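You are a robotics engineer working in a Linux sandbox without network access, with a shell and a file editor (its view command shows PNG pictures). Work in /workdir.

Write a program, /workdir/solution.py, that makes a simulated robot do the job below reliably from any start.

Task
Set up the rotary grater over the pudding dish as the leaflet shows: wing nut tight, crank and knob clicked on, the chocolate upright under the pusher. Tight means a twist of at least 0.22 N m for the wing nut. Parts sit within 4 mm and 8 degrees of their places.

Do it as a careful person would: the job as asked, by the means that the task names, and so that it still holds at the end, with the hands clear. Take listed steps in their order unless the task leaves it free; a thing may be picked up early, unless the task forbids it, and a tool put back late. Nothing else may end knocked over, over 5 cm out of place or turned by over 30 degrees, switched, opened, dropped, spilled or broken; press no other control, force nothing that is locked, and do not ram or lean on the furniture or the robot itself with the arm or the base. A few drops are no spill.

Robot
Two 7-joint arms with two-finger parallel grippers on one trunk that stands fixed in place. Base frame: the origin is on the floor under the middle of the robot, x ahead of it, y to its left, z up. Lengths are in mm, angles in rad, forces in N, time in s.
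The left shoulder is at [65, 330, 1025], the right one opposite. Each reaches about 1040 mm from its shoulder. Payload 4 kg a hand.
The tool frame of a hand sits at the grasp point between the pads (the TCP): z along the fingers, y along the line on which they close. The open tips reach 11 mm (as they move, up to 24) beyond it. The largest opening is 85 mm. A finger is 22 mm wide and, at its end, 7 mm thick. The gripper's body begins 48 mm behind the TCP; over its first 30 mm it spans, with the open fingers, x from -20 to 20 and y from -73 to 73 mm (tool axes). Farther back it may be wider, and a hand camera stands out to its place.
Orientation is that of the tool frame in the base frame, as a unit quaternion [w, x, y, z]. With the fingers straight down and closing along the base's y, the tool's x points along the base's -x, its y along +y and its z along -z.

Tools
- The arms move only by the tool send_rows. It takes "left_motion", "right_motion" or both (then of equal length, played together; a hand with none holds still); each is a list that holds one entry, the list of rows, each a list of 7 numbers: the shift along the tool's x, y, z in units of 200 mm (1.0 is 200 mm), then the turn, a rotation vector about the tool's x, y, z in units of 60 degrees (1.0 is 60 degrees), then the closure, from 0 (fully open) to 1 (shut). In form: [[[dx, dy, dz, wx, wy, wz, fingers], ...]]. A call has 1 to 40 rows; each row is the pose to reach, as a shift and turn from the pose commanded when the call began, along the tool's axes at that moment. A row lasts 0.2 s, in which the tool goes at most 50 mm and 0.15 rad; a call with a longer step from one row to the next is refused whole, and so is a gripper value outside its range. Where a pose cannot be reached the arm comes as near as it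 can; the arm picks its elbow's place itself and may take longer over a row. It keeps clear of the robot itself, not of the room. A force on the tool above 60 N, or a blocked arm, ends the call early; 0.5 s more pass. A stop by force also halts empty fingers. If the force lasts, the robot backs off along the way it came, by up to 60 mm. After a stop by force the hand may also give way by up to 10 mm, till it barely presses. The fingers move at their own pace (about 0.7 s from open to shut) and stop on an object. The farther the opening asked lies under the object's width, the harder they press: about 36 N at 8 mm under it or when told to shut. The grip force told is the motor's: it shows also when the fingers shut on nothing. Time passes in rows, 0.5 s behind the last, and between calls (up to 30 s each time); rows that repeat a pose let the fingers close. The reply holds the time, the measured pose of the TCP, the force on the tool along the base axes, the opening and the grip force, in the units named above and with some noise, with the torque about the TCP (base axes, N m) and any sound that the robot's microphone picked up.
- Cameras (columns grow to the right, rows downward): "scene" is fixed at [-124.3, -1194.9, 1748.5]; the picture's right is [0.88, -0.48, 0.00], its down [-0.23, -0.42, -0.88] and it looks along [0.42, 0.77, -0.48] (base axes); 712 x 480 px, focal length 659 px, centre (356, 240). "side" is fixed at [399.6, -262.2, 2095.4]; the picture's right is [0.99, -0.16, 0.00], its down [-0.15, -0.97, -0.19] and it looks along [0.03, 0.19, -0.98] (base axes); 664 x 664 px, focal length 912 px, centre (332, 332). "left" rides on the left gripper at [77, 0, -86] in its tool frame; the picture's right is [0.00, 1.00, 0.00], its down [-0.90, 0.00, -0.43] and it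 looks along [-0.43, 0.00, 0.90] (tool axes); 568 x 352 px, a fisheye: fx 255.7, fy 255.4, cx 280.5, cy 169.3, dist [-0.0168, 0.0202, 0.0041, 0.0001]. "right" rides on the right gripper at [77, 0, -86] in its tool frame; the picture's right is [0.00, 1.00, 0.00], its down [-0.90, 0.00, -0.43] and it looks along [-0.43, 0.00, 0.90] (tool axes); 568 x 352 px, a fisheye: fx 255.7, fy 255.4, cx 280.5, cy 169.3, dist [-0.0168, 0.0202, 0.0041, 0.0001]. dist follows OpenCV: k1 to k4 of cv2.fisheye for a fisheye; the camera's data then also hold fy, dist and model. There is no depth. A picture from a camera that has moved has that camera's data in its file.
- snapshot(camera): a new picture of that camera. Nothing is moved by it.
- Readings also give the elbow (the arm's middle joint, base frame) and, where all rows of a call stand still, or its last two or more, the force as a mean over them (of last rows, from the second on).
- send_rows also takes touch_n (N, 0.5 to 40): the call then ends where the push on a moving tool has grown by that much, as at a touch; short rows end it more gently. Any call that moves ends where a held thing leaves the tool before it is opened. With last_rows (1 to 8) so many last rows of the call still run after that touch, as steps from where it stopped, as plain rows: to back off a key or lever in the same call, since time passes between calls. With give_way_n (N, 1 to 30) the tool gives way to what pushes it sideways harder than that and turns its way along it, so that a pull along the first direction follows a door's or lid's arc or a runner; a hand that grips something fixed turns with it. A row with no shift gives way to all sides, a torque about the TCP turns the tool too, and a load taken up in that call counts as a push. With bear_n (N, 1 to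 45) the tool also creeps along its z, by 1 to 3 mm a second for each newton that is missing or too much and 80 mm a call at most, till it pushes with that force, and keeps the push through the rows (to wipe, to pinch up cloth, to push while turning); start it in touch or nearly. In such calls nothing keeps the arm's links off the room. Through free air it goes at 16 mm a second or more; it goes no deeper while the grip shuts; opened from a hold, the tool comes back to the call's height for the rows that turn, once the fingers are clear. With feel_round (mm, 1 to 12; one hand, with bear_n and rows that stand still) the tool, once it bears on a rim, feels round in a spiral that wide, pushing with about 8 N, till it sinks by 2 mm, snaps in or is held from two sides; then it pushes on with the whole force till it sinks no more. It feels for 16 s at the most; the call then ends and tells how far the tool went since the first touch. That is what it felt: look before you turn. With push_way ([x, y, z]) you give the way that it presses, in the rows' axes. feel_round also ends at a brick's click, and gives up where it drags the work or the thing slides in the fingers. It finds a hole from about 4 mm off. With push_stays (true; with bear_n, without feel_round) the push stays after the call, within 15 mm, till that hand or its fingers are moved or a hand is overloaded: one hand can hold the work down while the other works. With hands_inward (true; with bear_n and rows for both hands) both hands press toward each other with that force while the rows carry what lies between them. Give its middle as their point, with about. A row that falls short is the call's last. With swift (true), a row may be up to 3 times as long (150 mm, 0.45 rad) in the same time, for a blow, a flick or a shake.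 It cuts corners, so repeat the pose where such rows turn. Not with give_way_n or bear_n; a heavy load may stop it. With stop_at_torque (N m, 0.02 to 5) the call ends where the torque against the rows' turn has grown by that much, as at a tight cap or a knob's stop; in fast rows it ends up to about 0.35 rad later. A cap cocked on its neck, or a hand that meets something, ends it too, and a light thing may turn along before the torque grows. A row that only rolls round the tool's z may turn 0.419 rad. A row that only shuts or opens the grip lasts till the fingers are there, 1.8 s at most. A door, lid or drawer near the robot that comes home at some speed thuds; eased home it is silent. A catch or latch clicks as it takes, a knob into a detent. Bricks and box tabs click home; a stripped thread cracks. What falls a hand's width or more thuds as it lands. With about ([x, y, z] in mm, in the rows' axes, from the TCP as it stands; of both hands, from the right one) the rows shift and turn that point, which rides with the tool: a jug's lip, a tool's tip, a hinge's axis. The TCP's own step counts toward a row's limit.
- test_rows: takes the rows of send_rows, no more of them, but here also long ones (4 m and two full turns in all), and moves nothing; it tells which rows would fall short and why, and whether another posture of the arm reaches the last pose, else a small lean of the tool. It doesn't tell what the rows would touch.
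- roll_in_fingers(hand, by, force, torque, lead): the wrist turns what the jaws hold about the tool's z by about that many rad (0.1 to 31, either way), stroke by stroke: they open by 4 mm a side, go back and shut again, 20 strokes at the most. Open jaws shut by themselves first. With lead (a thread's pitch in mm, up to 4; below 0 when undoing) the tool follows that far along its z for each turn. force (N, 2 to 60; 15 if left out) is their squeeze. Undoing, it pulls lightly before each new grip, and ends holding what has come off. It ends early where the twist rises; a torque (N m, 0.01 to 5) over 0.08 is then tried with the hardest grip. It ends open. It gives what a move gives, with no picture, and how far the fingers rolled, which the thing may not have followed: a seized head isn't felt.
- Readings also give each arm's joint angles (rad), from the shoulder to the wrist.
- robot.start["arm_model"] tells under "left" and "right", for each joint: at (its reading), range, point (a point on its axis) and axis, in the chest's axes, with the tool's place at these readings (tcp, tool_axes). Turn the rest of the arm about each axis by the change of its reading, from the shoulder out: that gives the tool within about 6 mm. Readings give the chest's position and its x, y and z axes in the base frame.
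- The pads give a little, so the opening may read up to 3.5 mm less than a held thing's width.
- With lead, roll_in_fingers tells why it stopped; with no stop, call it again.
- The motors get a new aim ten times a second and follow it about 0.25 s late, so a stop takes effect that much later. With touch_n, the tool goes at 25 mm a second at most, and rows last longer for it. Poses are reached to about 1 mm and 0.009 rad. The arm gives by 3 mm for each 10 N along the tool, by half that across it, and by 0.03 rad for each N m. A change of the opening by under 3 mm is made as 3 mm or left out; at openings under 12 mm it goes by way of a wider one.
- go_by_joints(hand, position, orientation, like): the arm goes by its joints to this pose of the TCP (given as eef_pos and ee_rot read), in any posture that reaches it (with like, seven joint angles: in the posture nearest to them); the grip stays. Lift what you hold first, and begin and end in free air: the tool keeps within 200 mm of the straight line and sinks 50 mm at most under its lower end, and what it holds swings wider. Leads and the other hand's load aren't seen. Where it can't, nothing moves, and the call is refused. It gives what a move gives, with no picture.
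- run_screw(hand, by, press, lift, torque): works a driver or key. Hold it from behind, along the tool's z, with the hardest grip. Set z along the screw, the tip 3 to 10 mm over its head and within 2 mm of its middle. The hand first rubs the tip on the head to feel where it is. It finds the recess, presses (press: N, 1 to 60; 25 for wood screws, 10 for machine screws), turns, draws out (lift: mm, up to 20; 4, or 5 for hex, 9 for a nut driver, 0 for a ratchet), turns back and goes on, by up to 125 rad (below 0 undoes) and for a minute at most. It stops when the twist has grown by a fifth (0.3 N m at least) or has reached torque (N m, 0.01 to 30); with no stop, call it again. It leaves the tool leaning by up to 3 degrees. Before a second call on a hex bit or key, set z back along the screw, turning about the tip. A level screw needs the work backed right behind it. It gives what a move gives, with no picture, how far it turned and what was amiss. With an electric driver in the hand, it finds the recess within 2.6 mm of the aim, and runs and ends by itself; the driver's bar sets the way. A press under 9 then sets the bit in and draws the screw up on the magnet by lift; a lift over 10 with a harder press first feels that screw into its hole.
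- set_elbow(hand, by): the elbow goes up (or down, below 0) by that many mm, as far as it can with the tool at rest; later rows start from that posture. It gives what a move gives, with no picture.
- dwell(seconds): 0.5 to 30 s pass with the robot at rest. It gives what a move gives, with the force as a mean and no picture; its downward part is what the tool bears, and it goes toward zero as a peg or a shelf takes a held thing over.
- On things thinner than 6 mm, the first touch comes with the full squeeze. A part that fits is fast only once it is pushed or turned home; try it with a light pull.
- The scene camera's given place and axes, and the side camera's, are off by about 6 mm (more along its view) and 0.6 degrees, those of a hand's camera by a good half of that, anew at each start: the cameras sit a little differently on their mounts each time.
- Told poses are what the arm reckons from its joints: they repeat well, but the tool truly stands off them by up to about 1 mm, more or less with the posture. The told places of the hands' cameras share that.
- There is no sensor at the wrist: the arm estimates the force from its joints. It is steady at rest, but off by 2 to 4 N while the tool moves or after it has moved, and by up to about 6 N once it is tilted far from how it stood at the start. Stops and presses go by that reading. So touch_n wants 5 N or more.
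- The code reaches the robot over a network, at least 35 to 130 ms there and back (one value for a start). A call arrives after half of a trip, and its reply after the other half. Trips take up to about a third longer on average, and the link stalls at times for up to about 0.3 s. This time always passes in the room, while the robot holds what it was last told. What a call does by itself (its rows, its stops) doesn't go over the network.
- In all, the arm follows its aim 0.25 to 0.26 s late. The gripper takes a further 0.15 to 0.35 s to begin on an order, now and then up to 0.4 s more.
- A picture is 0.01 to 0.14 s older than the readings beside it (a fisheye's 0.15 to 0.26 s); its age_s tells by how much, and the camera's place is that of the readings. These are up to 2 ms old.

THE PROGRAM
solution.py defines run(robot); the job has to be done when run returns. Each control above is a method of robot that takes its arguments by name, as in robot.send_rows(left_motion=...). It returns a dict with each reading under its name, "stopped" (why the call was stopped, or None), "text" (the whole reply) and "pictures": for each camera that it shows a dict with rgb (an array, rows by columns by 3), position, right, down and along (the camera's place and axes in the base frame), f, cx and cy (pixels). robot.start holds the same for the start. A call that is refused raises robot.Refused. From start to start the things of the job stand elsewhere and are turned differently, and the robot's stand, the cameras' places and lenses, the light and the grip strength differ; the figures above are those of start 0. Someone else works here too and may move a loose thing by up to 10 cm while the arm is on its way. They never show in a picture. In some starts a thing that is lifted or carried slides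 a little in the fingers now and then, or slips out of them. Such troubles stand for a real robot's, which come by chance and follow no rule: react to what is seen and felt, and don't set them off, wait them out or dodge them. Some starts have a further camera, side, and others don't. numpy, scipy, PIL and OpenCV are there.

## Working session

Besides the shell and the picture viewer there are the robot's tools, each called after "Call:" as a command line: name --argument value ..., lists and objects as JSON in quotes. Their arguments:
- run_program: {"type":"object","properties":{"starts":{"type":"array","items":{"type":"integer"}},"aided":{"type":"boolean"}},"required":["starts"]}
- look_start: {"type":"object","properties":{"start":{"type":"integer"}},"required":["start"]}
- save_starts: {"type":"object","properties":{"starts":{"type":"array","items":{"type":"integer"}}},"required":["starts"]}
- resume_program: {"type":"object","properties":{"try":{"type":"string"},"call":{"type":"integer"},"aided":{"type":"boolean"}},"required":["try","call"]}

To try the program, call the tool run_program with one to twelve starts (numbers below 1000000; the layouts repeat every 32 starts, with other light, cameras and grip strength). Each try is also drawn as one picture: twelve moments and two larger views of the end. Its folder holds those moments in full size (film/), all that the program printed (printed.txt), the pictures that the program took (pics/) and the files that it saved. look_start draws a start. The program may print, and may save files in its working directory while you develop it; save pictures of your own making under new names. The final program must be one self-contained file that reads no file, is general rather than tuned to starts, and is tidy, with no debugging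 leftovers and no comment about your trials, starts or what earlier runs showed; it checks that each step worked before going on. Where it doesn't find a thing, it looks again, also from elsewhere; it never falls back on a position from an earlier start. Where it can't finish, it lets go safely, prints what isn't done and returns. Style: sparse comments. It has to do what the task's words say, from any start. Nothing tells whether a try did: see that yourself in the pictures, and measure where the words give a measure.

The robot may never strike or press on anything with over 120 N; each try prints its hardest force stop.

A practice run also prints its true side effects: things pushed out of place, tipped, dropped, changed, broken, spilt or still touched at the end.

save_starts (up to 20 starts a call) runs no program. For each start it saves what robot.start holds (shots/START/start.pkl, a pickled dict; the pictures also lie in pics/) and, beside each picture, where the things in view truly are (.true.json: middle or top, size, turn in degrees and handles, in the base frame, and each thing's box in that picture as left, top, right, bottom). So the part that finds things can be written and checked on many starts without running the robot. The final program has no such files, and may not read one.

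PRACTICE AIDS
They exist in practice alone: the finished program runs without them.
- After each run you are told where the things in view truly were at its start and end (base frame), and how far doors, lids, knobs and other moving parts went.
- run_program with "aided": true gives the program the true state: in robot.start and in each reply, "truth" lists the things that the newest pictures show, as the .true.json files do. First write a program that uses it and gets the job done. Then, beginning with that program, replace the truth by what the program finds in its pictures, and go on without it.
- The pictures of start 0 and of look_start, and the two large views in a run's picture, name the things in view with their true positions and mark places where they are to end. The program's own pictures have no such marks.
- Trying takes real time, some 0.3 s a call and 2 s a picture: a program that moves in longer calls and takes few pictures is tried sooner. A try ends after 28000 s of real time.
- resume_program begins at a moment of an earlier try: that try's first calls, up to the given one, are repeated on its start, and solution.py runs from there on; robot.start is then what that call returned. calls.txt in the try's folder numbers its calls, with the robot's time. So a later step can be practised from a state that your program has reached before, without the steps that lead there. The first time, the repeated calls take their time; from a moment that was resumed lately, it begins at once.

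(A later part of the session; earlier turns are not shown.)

Call:
run_program --starts '[1,4,7,10,14,21]' --aided true

```text
start 1: the program ran to its end; ended at 1304 s after 674 calls; force stops 0; side effects: gr knob on the floor; picture: runs/041_start1/film.png
truly, at the start (base frame, mm): grater base middle [531.0, -82.0, 927.0], turned -91.0 degrees; grater housing middle [563.0, 81.0, 965.0], turned 48.0 degrees; thick washer middle [477.0, -281.0, 904.0], turned -147.0 degrees; pudding dish middle [702.0, 102.0, 918.0], turned -101.0 degrees; grater drum middle [664.0, -49.0, 929.0], turned -90.0 degrees; grater hopper middle [645.0, -147.0, 920.0], turned 70.0 degrees; chocolate chunk middle [674.0, -219.0, 915.0], turned -178.0 degrees; grater pusher middle [728.0, -201.0, 928.0], turned 89.0 degrees; wing nut middle [471.0, 58.0, 909.0], turned 73.0 degrees; grater crank middle [584.0, -249.0, 915.0], turned 64.0 degrees; crank knob middle [422.0, -60.0, 912.0], turned 93.0 degrees; drum rest middle [663.0, -46.0, 906.0], turned -81.0 degrees; small burner cap middle [619.0, -502.0, 931.0], turned -90.0 degrees; oven mode dial middle [385.0, -479.0, 808.0], turned to 0.0 degrees (shut 0.0, open 270.0); small burner crown middle [619.0, -502.0, 923.0], turned -90.0 degrees; pan support middle [619.0, -502.0, 931.0], turned -90.0 degrees
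truly, at the end (base frame, mm): grater base middle [535.0, -83.0, 927.0], turned -89.0 degrees; grater housing middle [653.0, 37.0, 929.0], turned 34.0 degrees; thick washer middle [447.0, -223.0, 904.0], turned -135.0 degrees; pudding dish middle [690.0, 131.0, 918.0], turned -127.0 degrees; grater drum middle [679.0, -67.0, 928.0], turned -161.0 degrees; grater hopper middle [645.0, -147.0, 920.0], turned 70.0 degrees; chocolate chunk middle [473.0, 78.0, 915.0], turned 178.0 degrees; grater pusher middle [445.0, -312.0, 928.0], turned 92.0 degrees; wing nut middle [552.0, 107.0, 909.0], turned 89.0 degrees; grater crank middle [562.0, -245.0, 915.0], turned -86.0 degrees; crank knob middle [300.0, -132.0, 11.0], turned -131.0 degrees; fridge door middle [361.0, 481.0, 1262.0], turned to 0.0 degrees (shut 0.0, open 112.0)
truly, parts that move: oven mode dial turns from 0 (shut) to 270 (open) degrees: 0 at the start, 0 to 0 on the way, 0 at the end; front left knob turns from 0 (shut) to 160 (open) degrees: 0 at the start, 0 to 0 on the way, 0 at the end; fridge door turns from 0 (shut) to 112 (open) degrees: 0 at the start, 0 to 0 on the way, 0 at the end; top left drawer unit drawer slides from 0 (shut) to 470 (open) mm: 0 at the start, 0 to 0 on the way, -0 at the end; back left knob turns from 0 (shut) to 160 (open) degrees: 0 at the start, 0 to 0 on the way, 0 at the end; second left drawer unit drawer slides from 0 (shut) to 470 (open) mm: 0 at the start, 0 to 0 on the way, 0 at the end
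not done: the housing isn't mounted; the washer isn't mounted; the nut isn't mounted; the dish isn't mounted; the drum isn't mounted; the crank isn't mounted; the knob isn't mounted; the hopper isn't mounted; the chocolate isn't mounted; the pusher isn't mounted; the wing nut isn't tight
summary T:the housing can't be seen where expected find_missing DROP:nut find_missing DROP:chocolate find_missing DROP:crank find_missing T:the nut lies otherwise than thought find_missing DROP:washer find_missing DROP:pusher find_missing DROP:nut find_missing
calls 674 real 1076 loose {'dish', 'knob', 'hopper', 'chocolate', 'crank', 'drum', 'nut', 'housing', 'washer', 'pusher'}

start 4: the program ran to its end; ended at 608 s after 292 calls; force stops 0; side effects: none; picture: runs/041_start4/film.png
truly, at the start (base frame, mm): grater base middle [586.0, 7.0, 927.0], turned -98.0 degrees; grater housing middle [604.0, 189.0, 965.0], turned -2.0 degrees; thick washer middle [478.0, -79.0, 904.0], turned 97.0 degrees; pudding dish middle [714.0, 199.0, 918.0], turned -100.0 degrees; grater drum middle [727.0, 54.0, 929.0], turned -104.0 degrees; grater hopper middle [761.0, -135.0, 920.0], turned -9.0 degrees; chocolate chunk middle [513.0, 144.0, 915.0], turned -143.0 degrees; grater pusher middle [607.0, -208.0, 928.0], turned 109.0 degrees; wing nut middle [534.0, -147.0, 909.0], turned -62.0 degrees; grater crank middle [702.0, -216.0, 915.0], turned -42.0 degrees; crank knob middle [653.0, -144.0, 912.0], turned -75.0 degrees; front left knob middle [543.0, -474.0, 921.0], turned to 0.0 degrees (shut 0.0, open 160.0); oven mode dial middle [435.0, -379.0, 808.0], turned to 0.0 degrees (shut 0.0, open 270.0); small burner cap middle [669.0, -402.0, 931.0], turned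 -90.0 degrees; small burner crown middle [669.0, -402.0, 923.0], turned -90.0 degrees; pan support middle [669.0, -402.0, 931.0], turned -90.0 degrees
truly, at the end (base frame, mm): grater base middle [586.0, 7.0, 927.0], turned -98.0 degrees; grater housing middle [604.0, 189.0, 965.0], turned -2.0 degrees; thick washer middle [478.0, -79.0, 904.0], turned 97.0 degrees; pudding dish middle [714.0, 199.0, 918.0], turned -100.0 degrees; grater drum middle [728.0, 96.0, 928.0], turned -58.0 degrees; grater hopper middle [761.0, -135.0, 920.0], turned -9.0 degrees; chocolate chunk middle [493.0, 153.0, 911.0], turned -120.0 degrees; grater pusher middle [607.0, -208.0, 928.0], turned 109.0 degrees; wing nut middle [505.0, -155.0, 908.0], turned -92.0 degrees; grater crank middle [702.0, -216.0, 915.0], turned -42.0 degrees; crank knob middle [653.0, -144.0, 912.0], turned -75.0 degrees; fridge door middle [411.0, 581.0, 1262.0], turned to 0.0 degrees (shut 0.0, open 112.0)
truly, parts that move: front left knob turns from 0 (shut) to 160 (open) degrees: 0 at the start, 0 to 0 on the way, 0 at the end; oven mode dial turns from 0 (shut) to 270 (open) degrees: 0 at the start, 0 to 0 on the way, 0 at the end; back left knob turns from 0 (shut) to 160 (open) degrees: 0 at the start, 0 to 0 on the way, 0 at the end; top left drawer unit drawer slides from 0 (shut) to 470 (open) mm: 0 at the start, 0 to 0 on the way, 0 at the end; fridge door turns from 0 (shut) to 112 (open) degrees: 0 at the start, 0 to 0 on the way, 0 at the end; second left drawer unit drawer slides from 0 (shut) to 470 (open) mm: 0 at the start, 0 to 0 on the way, 0 at the end
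not done: the housing isn't mounted; the washer isn't mounted; the nut isn't mounted; the dish isn't mounted; the drum isn't mounted; the crank isn't mounted; the knob isn't mounted; the hopper isn't mounted; the chocolate isn't mounted; the pusher isn't mounted; the wing nut isn't tight
summary DROP:nut find_missing
calls 292 real 597 loose {'dish', 'nut', 'knob', 'chocolate', 'pusher', 'drum', 'crank', 'washer', 'hopper', 'housing'}

start 7: the program ran to its end; ended at 1097 s after 552 calls; force stops 0; side effects: none; picture: runs/041_start7/film.png
truly, at the start (base frame, mm): grater base middle [536.0, 57.0, 927.0], turned -84.0 degrees; grater housing middle [561.0, 246.0, 965.0], turned 72.0 degrees; thick washer middle [418.0, 14.0, 904.0], turned -152.0 degrees; pudding dish middle [678.0, 249.0, 918.0], turned -95.0 degrees; grater drum middle [687.0, 137.0, 929.0], turned -87.0 degrees; grater hopper middle [663.0, -107.0, 920.0], turned -106.0 degrees; chocolate chunk middle [649.0, -28.0, 915.0], turned 9.0 degrees; grater pusher middle [701.0, -40.0, 928.0], turned 138.0 degrees; wing nut middle [658.0, 25.0, 909.0], turned -156.0 degrees; grater crank middle [541.0, -107.0, 915.0], turned -142.0 degrees; crank knob middle [552.0, -173.0, 912.0], turned 86.0 degrees; small burner cap middle [619.0, -352.0, 931.0], turned -90.0 degrees; small burner crown middle [619.0, -352.0, 923.0], turned -90.0 degrees; front left knob middle [493.0, -424.0, 921.0], turned to 0.0 degrees (shut 0.0, open 160.0); pan support middle [619.0, -352.0, 931.0], turned -90.0 degrees; drum rest middle [686.0, 140.0, 906.0], turned -79.0 degrees
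truly, at the end (base frame, mm): grater base middle [536.0, 57.0, 927.0], turned -84.0 degrees; grater housing middle [561.0, 246.0, 965.0], turned 72.0 degrees; thick washer middle [447.0, -57.0, 904.0], turned -155.0 degrees; pudding dish middle [678.0, 249.0, 918.0], turned -95.0 degrees; grater drum middle [687.0, 137.0, 929.0], turned -87.0 degrees; grater hopper middle [663.0, -107.0, 920.0], turned -106.0 degrees; chocolate chunk middle [445.0, -180.0, 915.0], turned 6.0 degrees; grater pusher middle [688.0, 2.0, 928.0], turned 93.0 degrees; wing nut middle [453.0, -95.0, 909.0], turned 144.0 degrees; grater crank middle [505.0, -100.0, 915.0], turned -80.0 degrees; crank knob middle [552.0, -173.0, 912.0], turned 86.0 degrees; fridge door middle [361.0, 631.0, 1262.0], turned to 0.0 degrees (shut 0.0, open 112.0); oven mode dial middle [385.0, -329.0, 808.0], turned to 0.0 degrees (shut 0.0, open 270.0); front left knob middle [493.0, -424.0, 921.0], turned to 0.0 degrees (shut 0.0, open 160.0); back left knob middle [493.0, -477.0, 921.0], turned to 0.0 degrees (shut 0.0, open 160.0)
truly, parts that move: front left knob turns from 0 (shut) to 160 (open) degrees: 0 at the start, 0 to 0 on the way, 0 at the end; oven mode dial turns from 0 (shut) to 270 (open) degrees: 0 at the start, 0 to 0 on the way, 0 at the end; top left drawer unit drawer slides from 0 (shut) to 470 (open) mm: 0 at the start, 0 to 0 on the way, 0 at the end; back left knob turns from 0 (shut) to 160 (open) degrees: 0 at the start, 0 to 0 on the way, 0 at the end; fridge door turns from 0 (shut) to 112 (open) degrees: 0 at the start, 0 to 0 on the way, 0 at the end; second left drawer unit drawer slides from 0 (shut) to 470 (open) mm: 0 at the start, 0 to 0 on the way, 0 at the end
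not done: the housing isn't mounted; the washer isn't mounted; the nut isn't mounted; the dish isn't mounted; the drum isn't mounted; the crank isn't mounted; the knob isn't mounted; the hopper isn't mounted; the chocolate isn't mounted; the pusher isn't mounted; the wing nut isn't tight
summary DROP:nut find_missing T:the crank can't be seen where expected find_missing DROP:chocolate find_missing DROP:crank find_missing T:the nut has slipped out of the fingers find_missing DROP:washer find_missing DROP:pusher find_missing T:the fingers have missed the nut find_missing
calls 552 real 956 loose {'dish', 'pusher', 'crank', 'washer', 'housing', 'chocolate', 'hopper', 'drum', 'knob', 'nut'}

start 10: the program ran to its end; ended at 943 s after 518 calls; force stops 0; side effects: none; picture: runs/041_start10/film.png
truly, at the start (base frame, mm): grater base middle [518.0, 18.0, 927.0], turned -90.0 degrees; grater housing middle [478.0, 184.0, 965.0], turned -90.0 degrees; thick washer middle [571.0, 157.0, 904.0], turned -26.0 degrees; pudding dish middle [633.0, 209.0, 918.0], turned -82.0 degrees; grater drum middle [649.0, 61.0, 929.0], turned -112.0 degrees; grater hopper middle [644.0, -69.0, 920.0], turned 88.0 degrees; chocolate chunk middle [395.0, 71.0, 915.0], turned 10.0 degrees; grater pusher middle [556.0, -114.0, 928.0], turned -18.0 degrees; wing nut middle [442.0, -180.0, 909.0], turned 3.0 degrees; grater crank middle [646.0, -187.0, 915.0], turned 116.0 degrees; crank knob middle [381.0, -20.0, 912.0], turned 106.0 degrees; small burner cap middle [569.0, -402.0, 931.0], turned -90.0 degrees; small burner crown middle [569.0, -402.0, 923.0], turned -90.0 degrees; pan support middle [569.0, -402.0, 931.0], turned -90.0 degrees; front left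 knob middle [443.0, -474.0, 921.0], turned to 0.0 degrees (shut 0.0, open 160.0); drum rest middle [649.0, 64.0, 906.0], turned -103.0 degrees
truly, at the end (base frame, mm): grater base middle [518.0, 18.0, 927.0], turned -90.0 degrees; grater housing middle [478.0, 184.0, 965.0], turned -90.0 degrees; thick washer middle [411.0, -94.0, 904.0], turned -48.0 degrees; pudding dish middle [633.0, 209.0, 918.0], turned -82.0 degrees; grater drum middle [649.0, 61.0, 929.0], turned -112.0 degrees; grater hopper middle [644.0, -69.0, 920.0], turned 88.0 degrees; chocolate chunk middle [426.0, 80.0, 915.0], turned 67.0 degrees; grater pusher middle [576.0, -150.0, 928.0], turned -88.0 degrees; wing nut middle [397.0, -167.0, 909.0], turned -92.0 degrees; grater crank middle [497.0, -193.0, 915.0], turned -85.0 degrees; crank knob middle [381.0, -20.0, 912.0], turned 106.0 degrees; fridge door middle [311.0, 581.0, 1262.0], turned to 0.0 degrees (shut 0.0, open 112.0); oven mode dial middle [335.0, -379.0, 808.0], turned to 0.0 degrees (shut 0.0, open 270.0); front left knob middle [443.0, -474.0, 921.0], turned to 0.0 degrees (shut 0.0, open 160.0); back left knob middle [443.0, -527.0, 921.0], turned to 0.0 degrees (shut 0.0, open 160.0)
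truly, parts that move: front left knob turns from 0 (shut) to 160 (open) degrees: 0 at the start, 0 to 0 on the way, 0 at the end; oven mode dial turns from 0 (shut) to 270 (open) degrees: 0 at the start, 0 to 0 on the way, 0 at the end; fridge door turns from 0 (shut) to 112 (open) degrees: 0 at the start, 0 to 0 on the way, 0 at the end; back left knob turns from 0 (shut) to 160 (open) degrees: 0 at the start, 0 to 0 on the way, 0 at the end; top left drawer unit drawer slides from 0 (shut) to 470 (open) mm: 0 at the start, 0 to 0 on the way, 0 at the end; second left drawer unit drawer slides from 0 (shut) to 470 (open) mm: 0 at the start, 0 to 0 on the way, 0 at the end
not done: the housing isn't mounted; the washer isn't mounted; the nut isn't mounted; the dish isn't mounted; the drum isn't mounted; the crank isn't mounted; the knob isn't mounted; the hopper isn't mounted; the chocolate isn't mounted; the pusher isn't mounted; the wing nut isn't tight
summary T:the nut lies otherwise than thought find_missing DROP:nut find_missing T:the chocolate can't be seen where expected find_missing DROP:crank find_missing DROP:nut find_missing DROP:washer find_missing DROP:pusher find_missing DROP:nut find_missing
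calls 518 real 765 loose {'housing', 'crank', 'hopper', 'washer', 'chocolate', 'nut', 'knob', 'drum', 'dish', 'pusher'}

start 14: the program ran to its end; ended at 1053 s after 575 calls; force stops 0; side effects: none; picture: runs/041_start14/film.png
truly, at the start (base frame, mm): grater base middle [528.0, 22.0, 927.0], turned -90.0 degrees; grater housing middle [518.0, 180.0, 965.0], turned 114.0 degrees; thick washer middle [629.0, -105.0, 904.0], turned 132.0 degrees; pudding dish middle [635.0, 204.0, 918.0], turned -85.0 degrees; grater drum middle [676.0, 92.0, 929.0], turned -107.0 degrees; grater hopper middle [467.0, -145.0, 920.0], turned 152.0 degrees; chocolate chunk middle [692.0, 8.0, 915.0], turned -20.0 degrees; grater pusher middle [693.0, -196.0, 928.0], turned 49.0 degrees; wing nut middle [431.0, -32.0, 909.0], turned -163.0 degrees; grater crank middle [553.0, -144.0, 915.0], turned 52.0 degrees; crank knob middle [627.0, -28.0, 912.0], turned -75.0 degrees; front left knob middle [493.0, -474.0, 921.0], turned to 0.0 degrees (shut 0.0, open 160.0); small burner cap middle [619.0, -402.0, 931.0], turned -90.0 degrees; drum rest middle [676.0, 95.0, 906.0], turned -99.0 degrees; small burner crown middle [619.0, -402.0, 923.0], turned -90.0 degrees; pan support middle [619.0, -402.0, 931.0], turned -90.0 degrees
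truly, at the end (base frame, mm): grater base middle [528.0, 22.0, 927.0], turned -90.0 degrees; grater housing middle [518.0, 180.0, 965.0], turned 114.0 degrees; thick washer middle [628.0, -101.0, 904.0], turned 125.0 degrees; pudding dish middle [635.0, 204.0, 918.0], turned -85.0 degrees; grater drum middle [676.0, 92.0, 929.0], turned -107.0 degrees; grater hopper middle [467.0, -145.0, 920.0], turned 152.0 degrees; chocolate chunk middle [703.0, -11.0, 915.0], turned 3.0 degrees; grater pusher middle [658.0, -190.0, 928.0], turned 90.0 degrees; wing nut middle [448.0, -236.0, 909.0], turned 93.0 degrees; grater crank middle [570.0, -175.0, 915.0], turned -94.0 degrees; crank knob middle [627.0, -28.0, 912.0], turned -75.0 degrees; fridge door middle [361.0, 581.0, 1262.0], turned to 0.0 degrees (shut 0.0, open 112.0); oven mode dial middle [385.0, -379.0, 808.0], turned to 0.0 degrees (shut 0.0, open 270.0); front left knob middle [493.0, -474.0, 921.0], turned to 0.0 degrees (shut 0.0, open 160.0)
truly, parts that move: front left knob turns from 0 (shut) to 160 (open) degrees: 0 at the start, 0 to 0 on the way, 0 at the end; oven mode dial turns from 0 (shut) to 270 (open) degrees: 0 at the start, 0 to 0 on the way, 0 at the end; back left knob turns from 0 (shut) to 160 (open) degrees: 0 at the start, 0 to 0 on the way, 0 at the end; fridge door turns from 0 (shut) to 112 (open) degrees: 0 at the start, 0 to 0 on the way, 0 at the end; top left drawer unit drawer slides from 0 (shut) to 470 (open) mm: 0 at the start, 0 to 0 on the way, 0 at the end; second left drawer unit drawer slides from 0 (shut) to 470 (open) mm: 0 at the start, 0 to 0 on the way, 0 at the end
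not done: the housing isn't mounted; the washer isn't mounted; the nut isn't mounted; the dish isn't mounted; the drum isn't mounted; the crank isn't mounted; the knob isn't mounted; the hopper isn't mounted; the chocolate isn't mounted; the pusher isn't mounted; the wing nut isn't tight
summary DROP:nut find_missing DROP:nut find_missing DROP:chocolate find_missing DROP:crank find_missing DROP:nut find_missing DROP:washer find_missing DROP:pusher find_missing DROP:nut find_missing
calls 575 real 774 loose {'chocolate', 'washer', 'nut', 'drum', 'knob', 'dish', 'hopper', 'pusher', 'crank', 'housing'}

start 21: the program ran to its end; ended at 979 s after 504 calls; force stops 0; side effects: none; picture: runs/041_start21/film.png
truly, at the start (base frame, mm): grater base middle [475.0, 1.0, 927.0], turned -100.0 degrees; grater housing middle [506.0, 171.0, 965.0], turned -111.0 degrees; thick washer middle [570.0, -137.0, 904.0], turned -120.0 degrees; pudding dish middle [657.0, 196.0, 918.0], turned -7.0 degrees; grater drum middle [654.0, 90.0, 929.0], turned -104.0 degrees; grater hopper middle [623.0, -203.0, 920.0], turned -41.0 degrees; chocolate chunk middle [484.0, -152.0, 915.0], turned -36.0 degrees; grater pusher middle [424.0, -153.0, 928.0], turned 160.0 degrees; wing nut middle [413.0, 209.0, 909.0], turned -174.0 degrees; grater crank middle [663.0, -92.0, 915.0], turned 94.0 degrees; crank knob middle [589.0, -67.0, 912.0], turned -137.0 degrees; small burner cap middle [569.0, -402.0, 931.0], turned -90.0 degrees; small burner crown middle [569.0, -402.0, 923.0], turned -90.0 degrees; pan support middle [569.0, -402.0, 931.0], turned -90.0 degrees; front left knob middle [443.0, -474.0, 921.0], turned to 0.0 degrees (shut 0.0, open 160.0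); oven mode dial middle [335.0, -379.0, 808.0], turned to 0.0 degrees (shut 0.0, open 270.0)
truly, at the end (base frame, mm): grater base middle [479.0, -7.0, 927.0], turned -102.0 degrees; grater housing middle [506.0, 171.0, 965.0], turned -111.0 degrees; thick washer middle [562.0, -125.0, 904.0], turned -115.0 degrees; pudding dish middle [657.0, 196.0, 918.0], turned -7.0 degrees; grater drum middle [654.0, 90.0, 929.0], turned -104.0 degrees; grater hopper middle [623.0, -203.0, 920.0], turned -41.0 degrees; chocolate chunk middle [499.0, -171.0, 915.0], turned 0.0 degrees; grater pusher middle [394.0, -157.0, 928.0], turned 90.0 degrees; wing nut middle [411.0, 156.0, 908.0], turned 72.0 degrees; grater crank middle [392.0, -230.0, 915.0], turned -179.0 degrees; crank knob middle [589.0, -67.0, 912.0], turned -137.0 degrees; fridge door middle [311.0, 581.0, 1262.0], turned to 0.0 degrees (shut 0.0, open 112.0); oven mode dial middle [335.0, -379.0, 808.0], turned to 0.0 degrees (shut 0.0, open 270.0); front left knob middle [443.0, -474.0, 921.0], turned to 0.0 degrees (shut 0.0, open 160.0); back left knob middle [443.0, -527.0, 921.0], turned to 0.0 degrees (shut 0.0, open 160.0)
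truly, parts that move: front left knob turns from 0 (shut) to 160 (open) degrees: 0 at the start, 0 to 0 on the way, 0 at the end; oven mode dial turns from 0 (shut) to 270 (open) degrees: 0 at the start, 0 to 0 on the way, 0 at the end; back left knob turns from 0 (shut) to 160 (open) degrees: 0 at the start, 0 to 0 on the way, 0 at the end; fridge door turns from 0 (shut) to 112 (open) degrees: 0 at the start, 0 to 0 on the way, 0 at the end; top left drawer unit drawer slides from 0 (shut) to 470 (open) mm: 0 at the start, 0 to 0 on the way, 0 at the end; second left drawer unit drawer slides from 0 (shut) to 470 (open) mm: 0 at the start, 0 to 0 on the way, 0 at the end
not done: the housing isn't mounted; the washer isn't mounted; the nut isn't mounted; the dish isn't mounted; the drum isn't mounted; the crank isn't mounted; the knob isn't mounted; the hopper isn't mounted; the chocolate isn't mounted; the pusher isn't mounted; the wing nut isn't tight
summary DROP:nut find_missing DROP:nut find_missing DROP:chocolate find_missing DROP:crank find_missing DROP:nut find_missing T:the washer has slipped out of the fingers find_missing DROP:pusher find_missing T:the nut can't be seen where expected find_missing
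calls 504 real 716 loose {'washer', 'drum', 'crank', 'chocolate', 'dish', 'housing', 'knob', 'pusher', 'hopper', 'nut'}
```

```bash
cd /workdir && for s in 1 4 7 10 14 21; do echo == $s; grep -E "examined|DROP|NOPLAN|TROUBLE|thud|heard" runs/041_start$s/trace.txt | cut -c1-330 | sed 's/examined //; s/, /,/g'; done | head -120
```

```text
== 1
[66 113s]     nut  [471.1  58.6 907.3] [0.0,-0.0,1.0] err [0.1 0.6 0.3] tilt 0 yaw 73.0 [(0,0,0.75),(1,0,0.42),(2,0,0.46),(3,0,0.45),(4,0,0.43),(5,0,0.38),(6,0,0.45),0.75]
[87 136s]     chocolate  [ 675.  -217.2  915.1] [-0.0,-0.0,1.0] err [1.  1.8 0.1] tilt 0 yaw -178.0 [(0,0,0.77),(1,0,0.53),0.77]
[106 158s]     . go_b r [368.3 -26.7 935.2] F [-1.9 -0.8  0. ] Mz 0.23 op 85.3  heard: thud,thud,thud,thud
[108 170s]     knob  [422.1 -58.5 911.5] [-0.99,0.13,0.06] err [122.2  73.5 900.5] tilt 86 yaw -131.0 [(0,0,0.27),(1,0,0.62),0.59]
[130 198s]     pusher  [ 727.4 -199.9  927.4] [0.0,0.0,1.0] err [-0.6  1.1  0.1] tilt 0 yaw 89.0 [(0,0,0.73),(1,0,0.3),(2,0,0.31),(3,0,0.35),0.73]
[146 286s]     dish  [689.1 131.6 919.6] [-0.0,0.0,1.0] err [-0.9  0.6  0.3] tilt 0 yaw -127.0 [(0,0,0.62),(1,0,0.46),(2,0,0.5),0.62]
[166 412s]     drum  [674.2 -54.  929.2] [-1.0,0.0,0.0] err [-0.8  1.2  1.2] tilt 90 yaw -161.0 [(0,0,0.85),(0,18,0.27),(1,0,0.57),(1,18,0.24),(2,0,0.32),(3,0,0.31),(3,18,0.24),0.85]
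[175 433s]  TROUBLE the housing can't be seen where expected
[208 514s]      housing  [651.   56.7 930.9] [-0.97,0.08,0.23] err [0.1 2.3 0.1] tilt 76 yaw 34.0 [(0,0,0.29),(0,18,0.37),(1,0,0.28),(1,18,0.32),(2,0,0.33),(2,18,0.25),(3,0,0.64),(4,0,0.3),(4,18,0.38),(5,0,0.4),(5,18,0.23),(6,0,0.39),0.64]
[223 539s]  DROP nut
[254 570s]      nut missing [476.5  79.4 907.3] [-0.0,0.0,1.0] err [-77.5  -3.6   0.3] tilt 0 yaw 88.0 [0.0]
[276 599s]      nut missing [463.8 -36.5 908.7] [-0.0,-0.76,-0.65] err [ -88.7 -119.4   -1.6] tilt 0 yaw 88.0 [(0,0,0.26),(1,0,0.28),(1,18,0.2),(2,0,0.18),(3,0,0.37),(4,0,0.28),(5,0,0.26),(5,18,0.19),(6,0,0.24),(6,18,0.2),0.34]
[318 650s]      nut missing [ 395.3 -352.   907.3] [0.0,-0.0,1.0] err [-158.7 -435.     0.3] tilt 0 yaw 88.0 [(0,0,0.33),(1,0,0.28),(2,0,0.36),(3,0,0.33),(4,0,0.37),(5,0,0.18),(6,0,0.31),0.34]
[361 707s]      nut missing [ 393.6 -325.8  907.3] [0.0,0.0,1.0] err [-160.4 -408.8    0.3] tilt 0 yaw 88.0 [(0,0,0.33),(1,0,0.28),(2,0,0.31),(3,0,0.31),(4,0,0.31),(5,0,0.29),(6,0,0.24),0.33]
[405 774s]      nut  [552.6  82.8 907.2] [0.0,-0.0,1.0] err [-1.4 -0.2  0.3] tilt 0 yaw 88.0 [(0,0,0.61),(1,0,0.25),(2,0,0.36),(3,0,0.4),(4,0,0.53),(5,0,0.38),(6,0,0.39),0.61]
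[427 798s]  DROP chocolate
[461 831s]      chocolate  [473.2  78.9 915. ] [-0.0,0.0,1.0] err [ 0.2  0.9 -0. ] tilt 0 yaw 178.0 [(0,0,0.9),(1,0,0.56),0.9]
[482 855s]  DROP crank
[516 903s]      crank  [ 562.2 -240.7  909.3] [0.0,0.0,1.0] err [0.3 1.4 0.1] tilt 0 yaw -86.0 [(0,0,0.79),(1,0,0.43),(2,0,0.33),(3,0,0.39),(4,0,0.31),(5,0,0.38),(6,0,0.31),0.79]
[530 923s]  TROUBLE the nut lies otherwise than thought
[546 940s]  DROP washer
[576 971s]      washer  [ 447.2 -221.6  903.9] [-0.0,0.0,1.0] err [ 0.2  1.4 -0.1] tilt 0 yaw -135.0 [(0,0,0.88),(1,0,0.29),0.88]
[595 989s]  DROP pusher
[626 1023s]      pusher  [ 446.2 -311.   927.3] [0.0,-0.0,1.0] err [1.2 1.  0.1] tilt 0 yaw 92.0 [(0,0,0.79),(1,0,0.3),(2,0,0.33),(3,0,0.26),0.79]
[642 1037s]  DROP nut
[671 1068s]      nut  [551.3 108.7 907.3] [0.0,-0.0,1.0] err [-0.7  1.7  0.4] tilt 0 yaw 89.0 [(0,0,0.73),(1,0,0.45),(2,0,0.45),(3,0,0.46),(4,0,0.44),(5,0,0.45),(6,0,0.49),0.73]
== 4
[64 108s]     nut  [ 533.7 -147.4  907.3] [0.0,-0.0,1.0] err [-0.3 -0.4  0.4] tilt 0 yaw -62.0 [(0,0,0.68),(1,0,0.34),(2,0,0.38),(3,0,0.4),(4,0,0.42),(5,0,0.44),(6,0,0.5),0.68]
[85 136s]     washer  [478.2 -79.9 903.9] [0.0,-0.0,1.0] err [ 0.2 -0.9 -0.1] tilt 0 yaw 97.0 [(0,0,0.91),(1,0,0.34),0.91]
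[104 156s]     chocolate  [492.8 153.3 911.2] [-0.0,-1.0,0.0] err [-0.2  0.3  0.2] tilt 90 yaw -120.0 [(0,0,0.34),(1,0,0.54),0.51]
[123 185s]     knob  [ 653.9 -145.2  911.2] [-0.99,0.13,0.06] err [ 0.9 -1.2 -0.8] tilt 86 yaw -75.0 [(0,0,0.3),(1,0,0.83),(2,0,0.3),0.8]
[142 238s]     crank  [ 700.8 -214.7  909.3] [0.0,0.0,1.0] err [ 0.9 -0.7  0.1] tilt 0 yaw -42.0 [(0,0,0.82),(1,0,0.31),(2,0,0.31),(3,0,0.38),(4,0,0.21),(5,0,0.36),(6,0,0.35),0.82]
[163 273s]     pusher  [ 606.9 -208.6  927.3] [0.0,-0.0,1.0] err [-0.1 -0.6  0. ] tilt 0 yaw 109.0 [(0,0,0.71),(1,0,0.28),(2,0,0.31),(3,0,0.26),0.71]
[181 335s]     dish  [714.1 198.7 919.6] [0.0,0.0,1.0] err [ 0.1 -0.3  0.3] tilt 0 yaw -100.0 [(0,0,0.85),(1,0,0.55),(2,0,0.57),0.85]
[202 424s]     drum  [728.6  65.9 929.1] [-1.0,-0.0,0.0] err [43.4  3.4 -4.9] tilt 126 yaw 33.0 [(0,0,0.54),(0,18,0.17),(1,0,0.49),(1,18,0.2),(2,0,0.3),(3,0,0.27),0.54]
[219 453s]  DROP nut
== 7
[64 124s]     nut  [656.7  24.6 907.3] [0.0,-0.0,1.0] err [-1.3 -0.4  0.3] tilt 0 yaw -156.0 [(0,0,0.72),(1,0,0.4),(2,0,0.34),(3,0,0.37),(4,0,0.45),(5,0,0.46),(6,0,0.37),0.72]
[86 153s]     washer  [417.3  14.  903.9] [0.0,-0.0,1.0] err [-0.7  0.  -0.1] tilt 0 yaw -152.0 [(0,0,0.83),(1,0,0.28),0.83]
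[105 176s]     chocolate  [649.  -28.4 915. ] [-0.0,0.0,1.0] err [-0.  -0.4 -0. ] tilt 0 yaw 9.0 [(0,0,0.81),(1,0,0.39),(1,18,0.09),0.81]
[121 201s]     knob  [ 552.7 -173.4  911.5] [-0.99,0.13,0.06] err [ 0.7 -0.4 -0.5] tilt 86 yaw 86.0 [(0,0,0.32),(1,0,0.84),(2,0,0.27),0.81]
[142 386s]     drum  [683.6 149.6 929.3] [-1.0,0.0,0.0] err [-1.1  0.3  0.3] tilt 90 yaw -87.0 [(0,0,0.78),(1,0,0.55),(2,0,0.38),(3,0,0.36),0.78]
[158 418s]  DROP nut
[192 467s]      nut  [431.1 -90.5 907.5] [-0.0,-0.0,1.0] err [ 0.1 -0.5  0.5] tilt 0 yaw -29.0 [(0,0,0.56),(1,0,0.24),(2,0,0.4),(3,0,0.38),(4,0,0.4),(5,0,0.25),(6,0,0.34),0.56]
[199 478s]  TROUBLE the crank can't be seen where expected
[231 534s]      crank  [491.  -85.  909.6] [0.0,-0.0,1.0] err [-0.6 -0.4  0.5] tilt 0 yaw -150.0 [(0,0,0.83),(0,18,0.26),(1,0,0.27),(1,18,0.18),(2,0,0.31),(2,18,0.14),(3,0,0.33),(3,18,0.15),(4,0,0.16),(4,18,0.15),(5,0,0.32),(5,18,0.14),(6,0,0.23),(6,18,0.16),0.83]
[253 563s]  DROP chocolate
[280 592s]      chocolate  [ 445.4 -179.9  914.9] [-0.0,0.0,1.0] err [ 0.4  0.1 -0.1] tilt 0 yaw 6.0 [(0,0,0.76),(1,0,0.55),0.76]
[299 617s]  DROP crank
[332 664s]      crank  [504.3 -97.  909.2] [0.0,0.0,1.0] err [-0.3  0.1  0.1] tilt 0 yaw -80.0 [(0,0,0.81),(0,18,0.2),(1,0,0.3),(1,18,0.2),(2,0,0.28),(2,18,0.16),(3,0,0.44),(3,18,0.14),(4,0,0.2),(4,18,0.13),(5,0,0.34),(5,18,0.1),(6,0,0.25),(6,18,0.13),0.81]
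[347 684s]  TROUBLE the nut has slipped out of the fingers
[409 777s]      nut  [ 452.8 -125.8  908. ] [-0.38,-0.93,-0.0] err [-1.2 -5.7 -0. ] tilt 90 yaw 180.0 [(0,0,0.42),(1,0,0.35),(2,0,0.4),(3,0,0.48),(4,0,0.33),(5,0,0.41),(6,0,0.4),0.45]
[425 802s]  DROP washer
[453 839s]      washer  [447.2 -56.8 903.9] [0.0,0.0,1.0] err [ 0.2  0.2 -0.1] tilt 0 yaw -155.0 [(0,0,0.89),(1,0,0.32),0.89]
[471 862s]  DROP pusher
[504 897s]      pusher  [687.9   1.4 927.4] [0.0,0.0,1.0] err [-0.1 -0.6  0.2] tilt 0 yaw 93.0 [(0,0,0.81),(1,0,0.28),(2,0,0.24),(3,0,0.33),0.81]
[515 909s]  TROUBLE the fingers have missed the nut
[546 946s]      nut  [452.5 -95.2 907.4] [0.0,-0.0,1.0] err [-0.5 -0.2  0.4] tilt 0 yaw 144.0 [(0,0,0.84),(1,0,0.34),(2,0,0.38),(3,0,0.34),(4,0,0.48),(5,0,0.41),(6,0,0.38),0.84]
== 10
[58 106s]     nut  [ 441.8 -180.9  907.3] [0.0,0.0,1.0] err [-0.2 -0.9  0.4] tilt 0 yaw 3.0 [(0,0,0.58),(1,0,0.39),(2,0,0.42),(3,0,0.38),(4,0,0.52),(5,0,0.51),(6,0,0.41),0.58]
[78 130s]     chocolate  [394.2  69.9 914.9] [0.0,-0.0,1.0] err [-0.8 -1.1 -0.1] tilt 0 yaw 10.0 [(0,0,0.89),(1,0,0.49),0.89]
[102 159s]     knob  [379.8 -20.7 911.5] [-0.99,0.13,0.06] err [-1.3 -0.7 -0.5] tilt 86 yaw 106.0 [(0,0,0.28),(1,0,0.83),(2,0,0.26),0.8]
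[123 187s]     pusher  [ 556.  -114.4  927.3] [0.0,-0.0,1.0] err [ 0.  -0.4  0. ] tilt 0 yaw -18.0 [(0,0,0.83),(0,18,0.18),(1,0,0.26),(1,18,0.24),(2,0,0.36),(2,18,0.15),(3,0,0.32),(3,18,0.19),0.83]
[144 210s]     hopper  [643.8 -69.  920.4] [0.0,-0.0,1.0] err [-0.2 -0.   0.1] tilt 0 yaw 88.0 [(0,0,0.93),(1,0,0.52),(2,0,0.58),(3,0,0.52),0.93]
[160 301s]     dish  [632.7 208.2 919.7] [0.0,0.0,1.0] err [-0.3 -0.8  0.5] tilt 0 yaw -82.0 [(0,0,0.87),(1,0,0.48),(2,0,0.4),0.87]
[166 323s]  TROUBLE the nut lies otherwise than thought
[181 342s]  DROP nut
[213 388s]      nut  [ 412.  -152.7  907.3] [0.0,0.0,1.0] err [-0.  -0.7  0.4] tilt 0 yaw -91.0 [(0,0,0.78),(1,0,0.35),(2,0,0.45),(3,0,0.44),(4,0,0.47),(5,0,0.39),(6,0,0.43),0.78]
[222 399s]  TROUBLE the chocolate can't be seen where expected
[251 433s]      chocolate  [425.8  79.6 915. ] [0.0,-0.0,1.0] err [-0.2 -0.4  0. ] tilt 0 yaw 67.0 [(0,0,0.74),(1,0,0.42),0.74]
[271 464s]  DROP crank
[308 526s]      crank  [ 496.8 -190.2  909.4] [0.0,0.0,1.0] err [-0.1 -0.2  0.2] tilt 0 yaw -85.0 [(0,0,0.83),(1,0,0.37),(2,0,0.31),(3,0,0.43),(4,0,0.22),(5,0,0.39),(6,0,0.31),0.83]
[322 544s]  DROP nut
[354 583s]      nut  [ 414.5 -160.   907.5] [0.0,-0.0,1.0] err [-0.5 -0.   0.5] tilt 0 yaw -51.0 [(0,0,0.78),(1,0,0.38),(2,0,0.35),(3,0,0.42),(4,0,0.37),(5,0,0.37),(6,0,0.37),0.78]
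[380 613s]  DROP washer
[410 645s]      washer  [410.  -93.9 903.9] [0.0,-0.0,1.0] err [-1.   0.1 -0.1] tilt 0 yaw -48.0 [(0,0,0.92),(1,0,0.39),0.92]
[431 668s]  DROP pusher
[463 701s]      pusher  [ 576.1 -150.1  927.2] [-0.0,0.0,1.0] err [ 0.1 -0.1 -0.1] tilt 0 yaw -88.0 [(0,0,0.8),(1,0,0.32),(2,0,0.32),(3,0,0.29),0.8]
[479 718s]  DROP nut
[511 754s]      nut  [ 397.3 -168.2  907.4] [0.0,-0.0,1.0] err [ 0.3 -1.2  0.4] tilt 0 yaw -92.0 [(0,0,0.73),(1,0,0.31),(2,0,0.41),(3,0,0.43),(4,0,0.5),(5,0,0.38),(6,0,0.46),0.73]
== 14
[66 127s]     nut  [430.7 -31.6 907.4] [-0.0,-0.0,1.0] err [-0.3  0.4  0.4] tilt 0 yaw -163.0 [(0,0,0.73),(1,0,0.3),(2,0,0.33),(3,0,0.35),(4,0,0.38),(4,18,0.22),(5,0,0.23),(5,18,0.14),(6,0,0.34),(6,18,0.15),0.73]
[88 149s]     chocolate  [692.3   7.8 915. ] [0.0,-0.0,1.0] err [ 0.3 -0.2 -0. ] tilt 0 yaw -20.0 [(0,0,0.83),(1,0,0.44),0.83]
[109 179s]     knob  [627.8 -28.9 911.3] [-0.99,0.13,0.06] err [ 0.8 -0.9 -0.7] tilt 86 yaw -75.0 [(0,0,0.36),(1,0,0.81),(1,18,0.13),(2,0,0.29),0.78]
[128 204s]     hopper  [ 467.  -145.1  920.6] [0.0,-0.0,1.0] err [ 0.  -0.1  0.3] tilt 0 yaw 152.0 [(0,0,0.96),(1,0,0.54),(2,0,0.68),(3,0,0.44),0.96]
[146 225s]  DROP nut
[176 276s]      nut missing [523.5 -67.8 908.7] [-0.0,-0.76,-0.65] err [ 75.4 168.8  -1.6] tilt 0 yaw 90.0 [(1,0,0.3),(2,0,0.12),(3,0,0.12),(4,0,0.22),(5,0,0.19),(5,18,0.12),(6,0,0.29),0.27]
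[194 314s]      nut missing [491.  -67.5 908.7] [0.0,-0.76,-0.65] err [ 43.  169.1  -1.6] tilt 0 yaw 90.0 [(0,0,0.16),(1,0,0.39),(1,18,0.19),(2,0,0.25),(2,18,0.23),(3,0,0.11),(3,18,0.23),(4,0,0.23),(4,18,0.3),(5,0,0.34),(5,18,0.19),(6,0,0.27),(6,18,0.17),0.36]
[223 367s]      nut  [ 447.6 -235.3  907.4] [0.0,-0.0,1.0] err [-0.4 -0.3  0.5] tilt 0 yaw 90.0 [(0,0,0.73),(1,0,0.3),(2,0,0.46),(3,0,0.42),(4,0,0.43),(5,0,0.43),(6,0,0.4),0.73]
[240 389s]  DROP nut
[274 435s]      nut  [ 448.4 -236.9  907.3] [0.0,-0.0,1.0] err [0.4 0.1 0.4] tilt 0 yaw 85.0 [(0,0,0.76),(1,0,0.36),(2,0,0.43),(3,0,0.38),(4,0,0.46),(5,0,0.35),(6,0,0.45),0.76]
[291 456s]  DROP chocolate
[320 489s]      chocolate  [703.3 -10.6 915. ] [0.0,0.0,1.0] err [ 0.3  0.4 -0. ] tilt 0 yaw 3.0 [(0,0,0.88),(1,0,0.44),0.88]
[340 513s]  DROP crank
[374 556s]      crank  [ 570.5 -171.7  909.3] [-0.0,0.0,1.0] err [0.1 0.3 0.1] tilt 0 yaw -94.0 [(0,0,0.82),(1,0,0.38),(2,0,0.33),(3,0,0.38),(4,0,0.23),(5,0,0.36),(6,0,0.27),0.82]
[389 573s]  DROP nut
[421 609s]      nut  [ 447.8 -235.9  907.4] [0.0,-0.0,1.0] err [-0.2  0.1  0.4] tilt 0 yaw 93.0 [(0,0,0.77),(1,0,0.36),(2,0,0.37),(3,0,0.36),(4,0,0.45),(5,0,0.34),(6,0,0.43),0.77]
[435 628s]  DROP washer
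[472 664s]      washer  [ 628.  -100.3  903.9] [0.0,0.0,1.0] err [ 0.   0.7 -0.1] tilt 0 yaw 125.0 [(0,0,0.87),(1,0,0.31),0.87]
[489 680s]  DROP pusher
[523 715s]      pusher  [ 657.6 -190.2  927.2] [-0.0,-0.0,1.0] err [-0.4 -0.2 -0. ] tilt 0 yaw 90.0 [(0,0,0.79),(1,0,0.24),(2,0,0.27),(3,0,0.36),0.79]
[539 731s]  DROP nut
[571 766s]      nut  [ 447.8 -235.8  907.5] [0.0,-0.0,1.0] err [-0.2  0.2  0.5] tilt 0 yaw 93.0 [(0,0,0.76),(1,0,0.42),(2,0,0.4),(3,0,0.39),(4,0,0.44),(5,0,0.4),(6,0,0.32),0.76]
== 21
[57 116s]     nut  [411.  208.6 907.3] [-0.0,0.0,1.0] err [-2.  -0.4  0.3] tilt 0 yaw -174.0 [(0,0,0.69),(1,0,0.42),(2,0,0.43),(3,0,0.38),(4,0,0.39),(5,0,0.44),(6,0,0.39),0.69]
[75 139s]     washer  [ 568.2 -135.4  903.8] [-0.0,0.0,1.0] err [-1.8  1.6 -0.2] tilt 0 yaw -120.0 [(0,0,0.85),(1,0,0.37),0.85]
[97 162s]     chocolate  [ 482.3 -152.   914.9] [0.0,0.0,1.0] err [-1.7 -0.  -0.1] tilt 0 yaw -36.0 [(0,0,0.75),(1,0,0.48),0.75]
[116 190s]     knob  [586.4 -66.4 911.1] [-0.99,0.13,0.06] err [-2.6  0.5 -0.9] tilt 86 yaw -137.0 [(0,0,0.3),(1,0,0.85),(2,0,0.28),0.82]
[136 217s]  DROP nut
[167 264s]      nut  [394.7 159.7 907.3] [-0.0,0.0,1.0] err [-0.3 -0.3  0.3] tilt 0 yaw 91.0 [(0,0,0.58),(1,0,0.24),(2,0,0.33),(3,0,0.34),(4,0,0.33),(5,0,0.28),(6,0,0.28),0.58]
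[186 290s]  DROP nut
[216 335s]      nut  [391.8 159.1 907.3] [-0.0,-0.0,1.0] err [-2.2  0.1  0.3] tilt 0 yaw 87.0 [(0,0,0.65),(1,0,0.29),(2,0,0.41),(3,0,0.36),(4,0,0.44),(5,0,0.35),(6,0,0.38),0.65]
[232 356s]  DROP chocolate
[266 396s]      chocolate  [ 498.3 -170.5  915. ] [-0.0,0.0,1.0] err [-0.7  0.5  0. ] tilt 0 yaw 0.0 [(0,0,0.8),(1,0,0.39),0.8]
[285 419s]  DROP crank
[321 481s]      crank  [ 394.6 -228.6  909.6] [0.0,-0.0,1.0] err [-0.3  1.5  0.5] tilt 0 yaw -179.0 [(0,0,0.7),(1,0,0.33),(2,0,0.31),(3,0,0.39),(5,0,0.34),(6,0,0.37),0.7]
[337 504s]  DROP nut
[367 539s]      nut  [393.7 161.6 907.3] [-0.0,-0.0,1.0] err [-1.3 -0.4  0.3] tilt 0 yaw 94.0 [(0,0,0.56),(1,0,0.27),(2,0,0.38),(3,0,0.4),(4,0,0.44),(5,0,0.34),(6,0,0.33),0.56]
[380 562s]  TROUBLE the washer has slipped out of the fingers
```

```bash
cd /workdir && cat src/f_room.py
```

```text
# ---------------------------------------------------------------- the room, and ways through it

def region(*planes):
    """Convex solid: the points p with n.p <= n.q for each (n, q)."""
    return np.array([[*unit(vec(*n)), -unit(vec(*n)) @ vec(*q)] for n, q in planes])


def kitchen(corner):
    """The fixed furniture, laid out from the hob's front left corner."""
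    def at(x, y, z=0):
        return corner[0] + x, corner[1] + y, COUNTER + z

    def block(x, y0, y1, z):
        return region(((-1, 0, 0), at(x, 0)), ((0, -1, 0), at(0, y0)), ((0, 1, 0), at(0, y1)), ((0, 0, 1), at(0, 0, z)))

    return {
        "counter": block(-95, -2000, 2000, 0),
        "fridge": block(-118, 537, 2000, 2000),
        "fridge handle": block(-185, 1060, 1140, 2000),
        "hob": block(0, -2000, -35, 58),
        "pot": block(0, -2000, -255, 165),
        "back wall": block(530, -2000, 2000, 2000),
        "leaflet": region(((-0.82, 0, 0.57), at(302, 0)), ((0, 0, 1), at(0, 0, 285)), ((0, -1, 0), at(0, 30))),
        "hood": region(((-0.79, 0, -0.61), at(422, 0, 440)), ((0, 1, 0), at(0, 70)), ((0, 0, -1), at(0, 0, 440))),
    }


def room_gap(room, P):
    """Distance of the points P from the furniture."""
    free = np.inf
    for planes in room.values():
        out = P @ planes[:, :3].T + planes[:, 3]
        free = np.minimum(free, np.linalg.norm(np.maximum(out, 0), axis=-1) + np.minimum(out.max(-1), 0))
    return free


def line_of_balls(a, b, radius, n):
    return np.c_[np.linspace(a, b, n), np.full(n, radius)]


TRUNK = np.r_[line_of_balls(vec(-70, 0, 750), vec(-70, 0, 1450), 35, 17), [[-15, 0, 1540, 105]]]


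def hand_balls(opening, load=None):
    """Balls (x, y, z, radius) in the tool frame that cover the hand, and the points it carries."""
    y, tip = opening / 2, tip_reach(opening)
    balls = [(0, 0, z, 43) for z in (-265, -225, -185, -150, -115)] + [(81, 0, -98, 25), (-42, 0, -102, 23)]
    for s in (-1, 1):
        balls += [(62, 26 * s, -151, 24), (0, s * (y + 3), tip - 9, 13), (0, s * (y + 3), tip - 28, 13),
                  (0, s * (y + 16), tip - 47, 19), (0, s * (44 + 0.13 * opening), -64 - 0.1 * opening, 25)]
    if load is not None:
        cells = np.unique(np.round(load / 14), axis=0) * 14
        balls += [(*c, 10) for c in cells]
    return np.array(balls, float)


def arm_balls(chain, Q, hand):
    """Centres (per posture) and radii of the balls that cover an arm."""
    elbow, wrist, T = chain.forward(Q)
    upper = [chain.shoulder + s * (elbow - chain.shoulder) for s in np.linspace(0.25, 1, 6)]
    fore = [elbow + s * (wrist - elbow) for s in np.linspace(0.17, 1, 6)]
    tool = np.einsum("nij,kj->nki", T[:, :3, :3], hand[:, :3]) + T[:, None, :3, 3]
    return np.concatenate([np.stack(upper + fore, 1), tool], 1), np.r_[[52] * 5, 68, 58, 48, 46, 46, 50, 58, hand[:, 3]]


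def ball_gap(C, balls):
    return (cdist(C.reshape(-1, 3), balls[:, :3]) - balls[:, 3]).min(1).reshape(C.shape[:2])


class Space:
    """What an arm must keep clear of: furniture, the robot (balls) and the things on the counter (points)."""

    def __init__(self, chain, hand, room, balls, points):
        self.chain, self.hand, self.room = chain, hand, room
        self.balls, self.things = np.r_[TRUNK, balls], cKDTree(points)
        self.column = line_of_balls(chain.shoulder - 280 * EZ, chain.shoulder, 70, 6)

    def room_round(self, Q, count=None):
        """Free room round each ball of each posture; of the first `count` balls alone if given."""
        C, r = arm_balls(self.chain, Q, self.hand)
        C, r = C[:, :count], r[:count]
        free = np.minimum(self.things.query(C, distance_upper_bound=110)[0], ball_gap(C, self.balls) - 15)
        free[:, 10:] = np.minimum(free[:, 10:], ball_gap(C[:, 10:], self.column))
        return np.minimum(np.minimum(free, room_gap(self.room, C)) - r, 50)

    def clearance(self, Q):
        return self.room_round(Q).min(1)

    def hand_room(self, poses, spare=0):
        """Free room round the hand and its load at each of these poses; the furniture may come `spare` mm nearer."""
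        C = self.hand[:, :3] @ np.swapaxes(poses[..., :3, :3], -1, -2) + poses[..., None, :3, 3]
        return (np.minimum(self.things.query(C, distance_upper_bound=55)[0], room_gap(self.room, C) + spare) - self.hand[:, 3]).min(-1)

    def postures(self, T, count=None):
        """The postures that reach T, and how awkward each is."""
        Q = self.chain.inverse(T, np.arange(-130, 131, 10))
        Q = Q[(self.chain.slack(Q) > 0.07) & (Q[:, 3] > 0.3)]
        if not len(Q):
            return Q, np.zeros(0)
        free = self.room_round(Q, count)
        ok = (free[:, :12].min(1) > 12) & (free.min(1) > 3)
        Q, links = Q[ok], free[ok, :12].min(1)
        tight = np.c_[self.chain.slack(Q) / 0.4, (Q[:, 3] - 0.2) / 0.45, np.abs(Q[:, 5]) / 0.4, links / 50]
        return Q, 15 * (np.maximum(1 - tight, 0) ** 2).sum(1)

    def link_room(self, T, now):
        """Free room round the arm's links when the tool has gone straight to T from the posture `now`."""
        Q = self.chain.inverse(T, np.arange(-160, 161, 5))
        Q = Q[self.chain.slack(Q) > 0] if len(Q) else Q
        far = np.linalg.norm(Q - now, axis=1)
        return self.room_round(Q[far.argmin()][None], 12).min() if len(Q) and far.min() < 1 else -20

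    def elbow_room(self, now, poses):
        """How far the links stay from the furniture while the tool goes through these poses in rows."""
        C, r = arm_balls(self.chain, self.chain.drift(now, poses), self.hand)
        return (room_gap(self.room, C[:, :12]) - r[:12]).min()

    def thread(self, stages, now):
        """The easiest unbroken run of postures through the stages (postures, awkwardness), and its cost."""
        total, links = stages[0][1] + 0.7 * np.linalg.norm(stages[0][0] - now, axis=1), []
        for (before, _), (Q, cost) in zip(stages, stages[1:]):
            if not len(before) or not len(Q):
                return None, np.inf
            far = cdist(before, Q)
            options = total[:, None] + np.where(far < 1.0, 3 * far ** 2, np.inf)
            links.append(options.argmin(0))
            total = options.min(0) + cost * 3 / len(stages)
        picks = [total.argmin()]
        for link in links[::-1]:
            picks.append(link[picks[-1]])
        return [Q[k] for (Q, _), k in zip(stages, picks[::-1])], total.min()

    def open_between(self, a, b, margin):
        Q = np.linspace(a, b, int((np.abs(b - a) * vec(1, 1, 0.8, 0.8, 0.5, 0.5, 0.3)).sum() / 0.04) + 2)
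        return (self.clearance(Q) >= margin(Q)).all()

    def route(self, a, b):
        """Postures from a to b with free straight ways between them, or None."""
        ends, rng = self.clearance(np.array([a, b])), np.random.default_rng(0)
        for wanted in (20, 8):
            def margin(Q):
                return np.minimum(wanted, (ends - 2.5 + 25 * cdist(Q, [a, b]) ** 2).min(1))

            path = [a, b] if self.open_between(a, b, margin) else self.explore(a, b, margin, rng)
            if path:
                return self.shorten(path, margin, rng)
        return None

    def explore(self, a, b, margin, rng):
        trees = [([a], [-1]), ([b], [-1])]

        def grow(tree, goal, most):
            nodes, parents = tree
            k = int(np.linalg.norm(np.array(nodes) - goal, axis=1).argmin())
            for _ in range(most):
                d = goal - nodes[k]
                last = np.linalg.norm(d) < 0.4
                q = goal if last else nodes[k] + 0.4 * unit(d)
                if not self.open_between(nodes[k], q, margin):
                    break
                nodes.append(q)
                parents.append(k)
                k = len(nodes) - 1
                if last:
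                    return k, True
            return k, False

        def branch(tree, k):
            return [] if k < 0 else branch(tree, tree[1][k]) + [tree[0][k]]

        for n in range(900):
            s = rng.random()
            goal = a + s * (b - a) + rng.normal(size=7) * (0.3 + min(n, 300) / 400)
            goal = np.clip(goal, self.chain.limits[:, 0] + 0.1, self.chain.limits[:, 1] - 0.1)
            i, _ = grow(trees[n % 2], goal, 2)
            j, met = grow(trees[1 - n % 2], trees[n % 2][0][i], 30)
            if met:
                i, j = (i, j) if n % 2 == 0 else (j, i)
                return branch(trees[0], i) + branch(trees[1], j)[::-1][1:]
        return None

    def shorten(self, path, margin, rng):
        for _ in range(60):
            if len(path) < 3:
                break
            i, j = np.sort(rng.choice(len(path) - 1, 2, replace=False))
            p, q = (path[k] + rng.random() * (path[k + 1] - path[k]) for k in (i, j))
            if self.open_between(p, q, margin):
                path = path[:i + 1] + [p, q] + path[j + 1:]
        short = [0]
        while short[-1] < len(path) - 1:
            i = short[-1]
            short.append(next(j for j in range(len(path) - 1, i, -1) if j == i + 1 or self.open_between(path[i], path[j], margin)))
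        return [path[k] for k in short]
```

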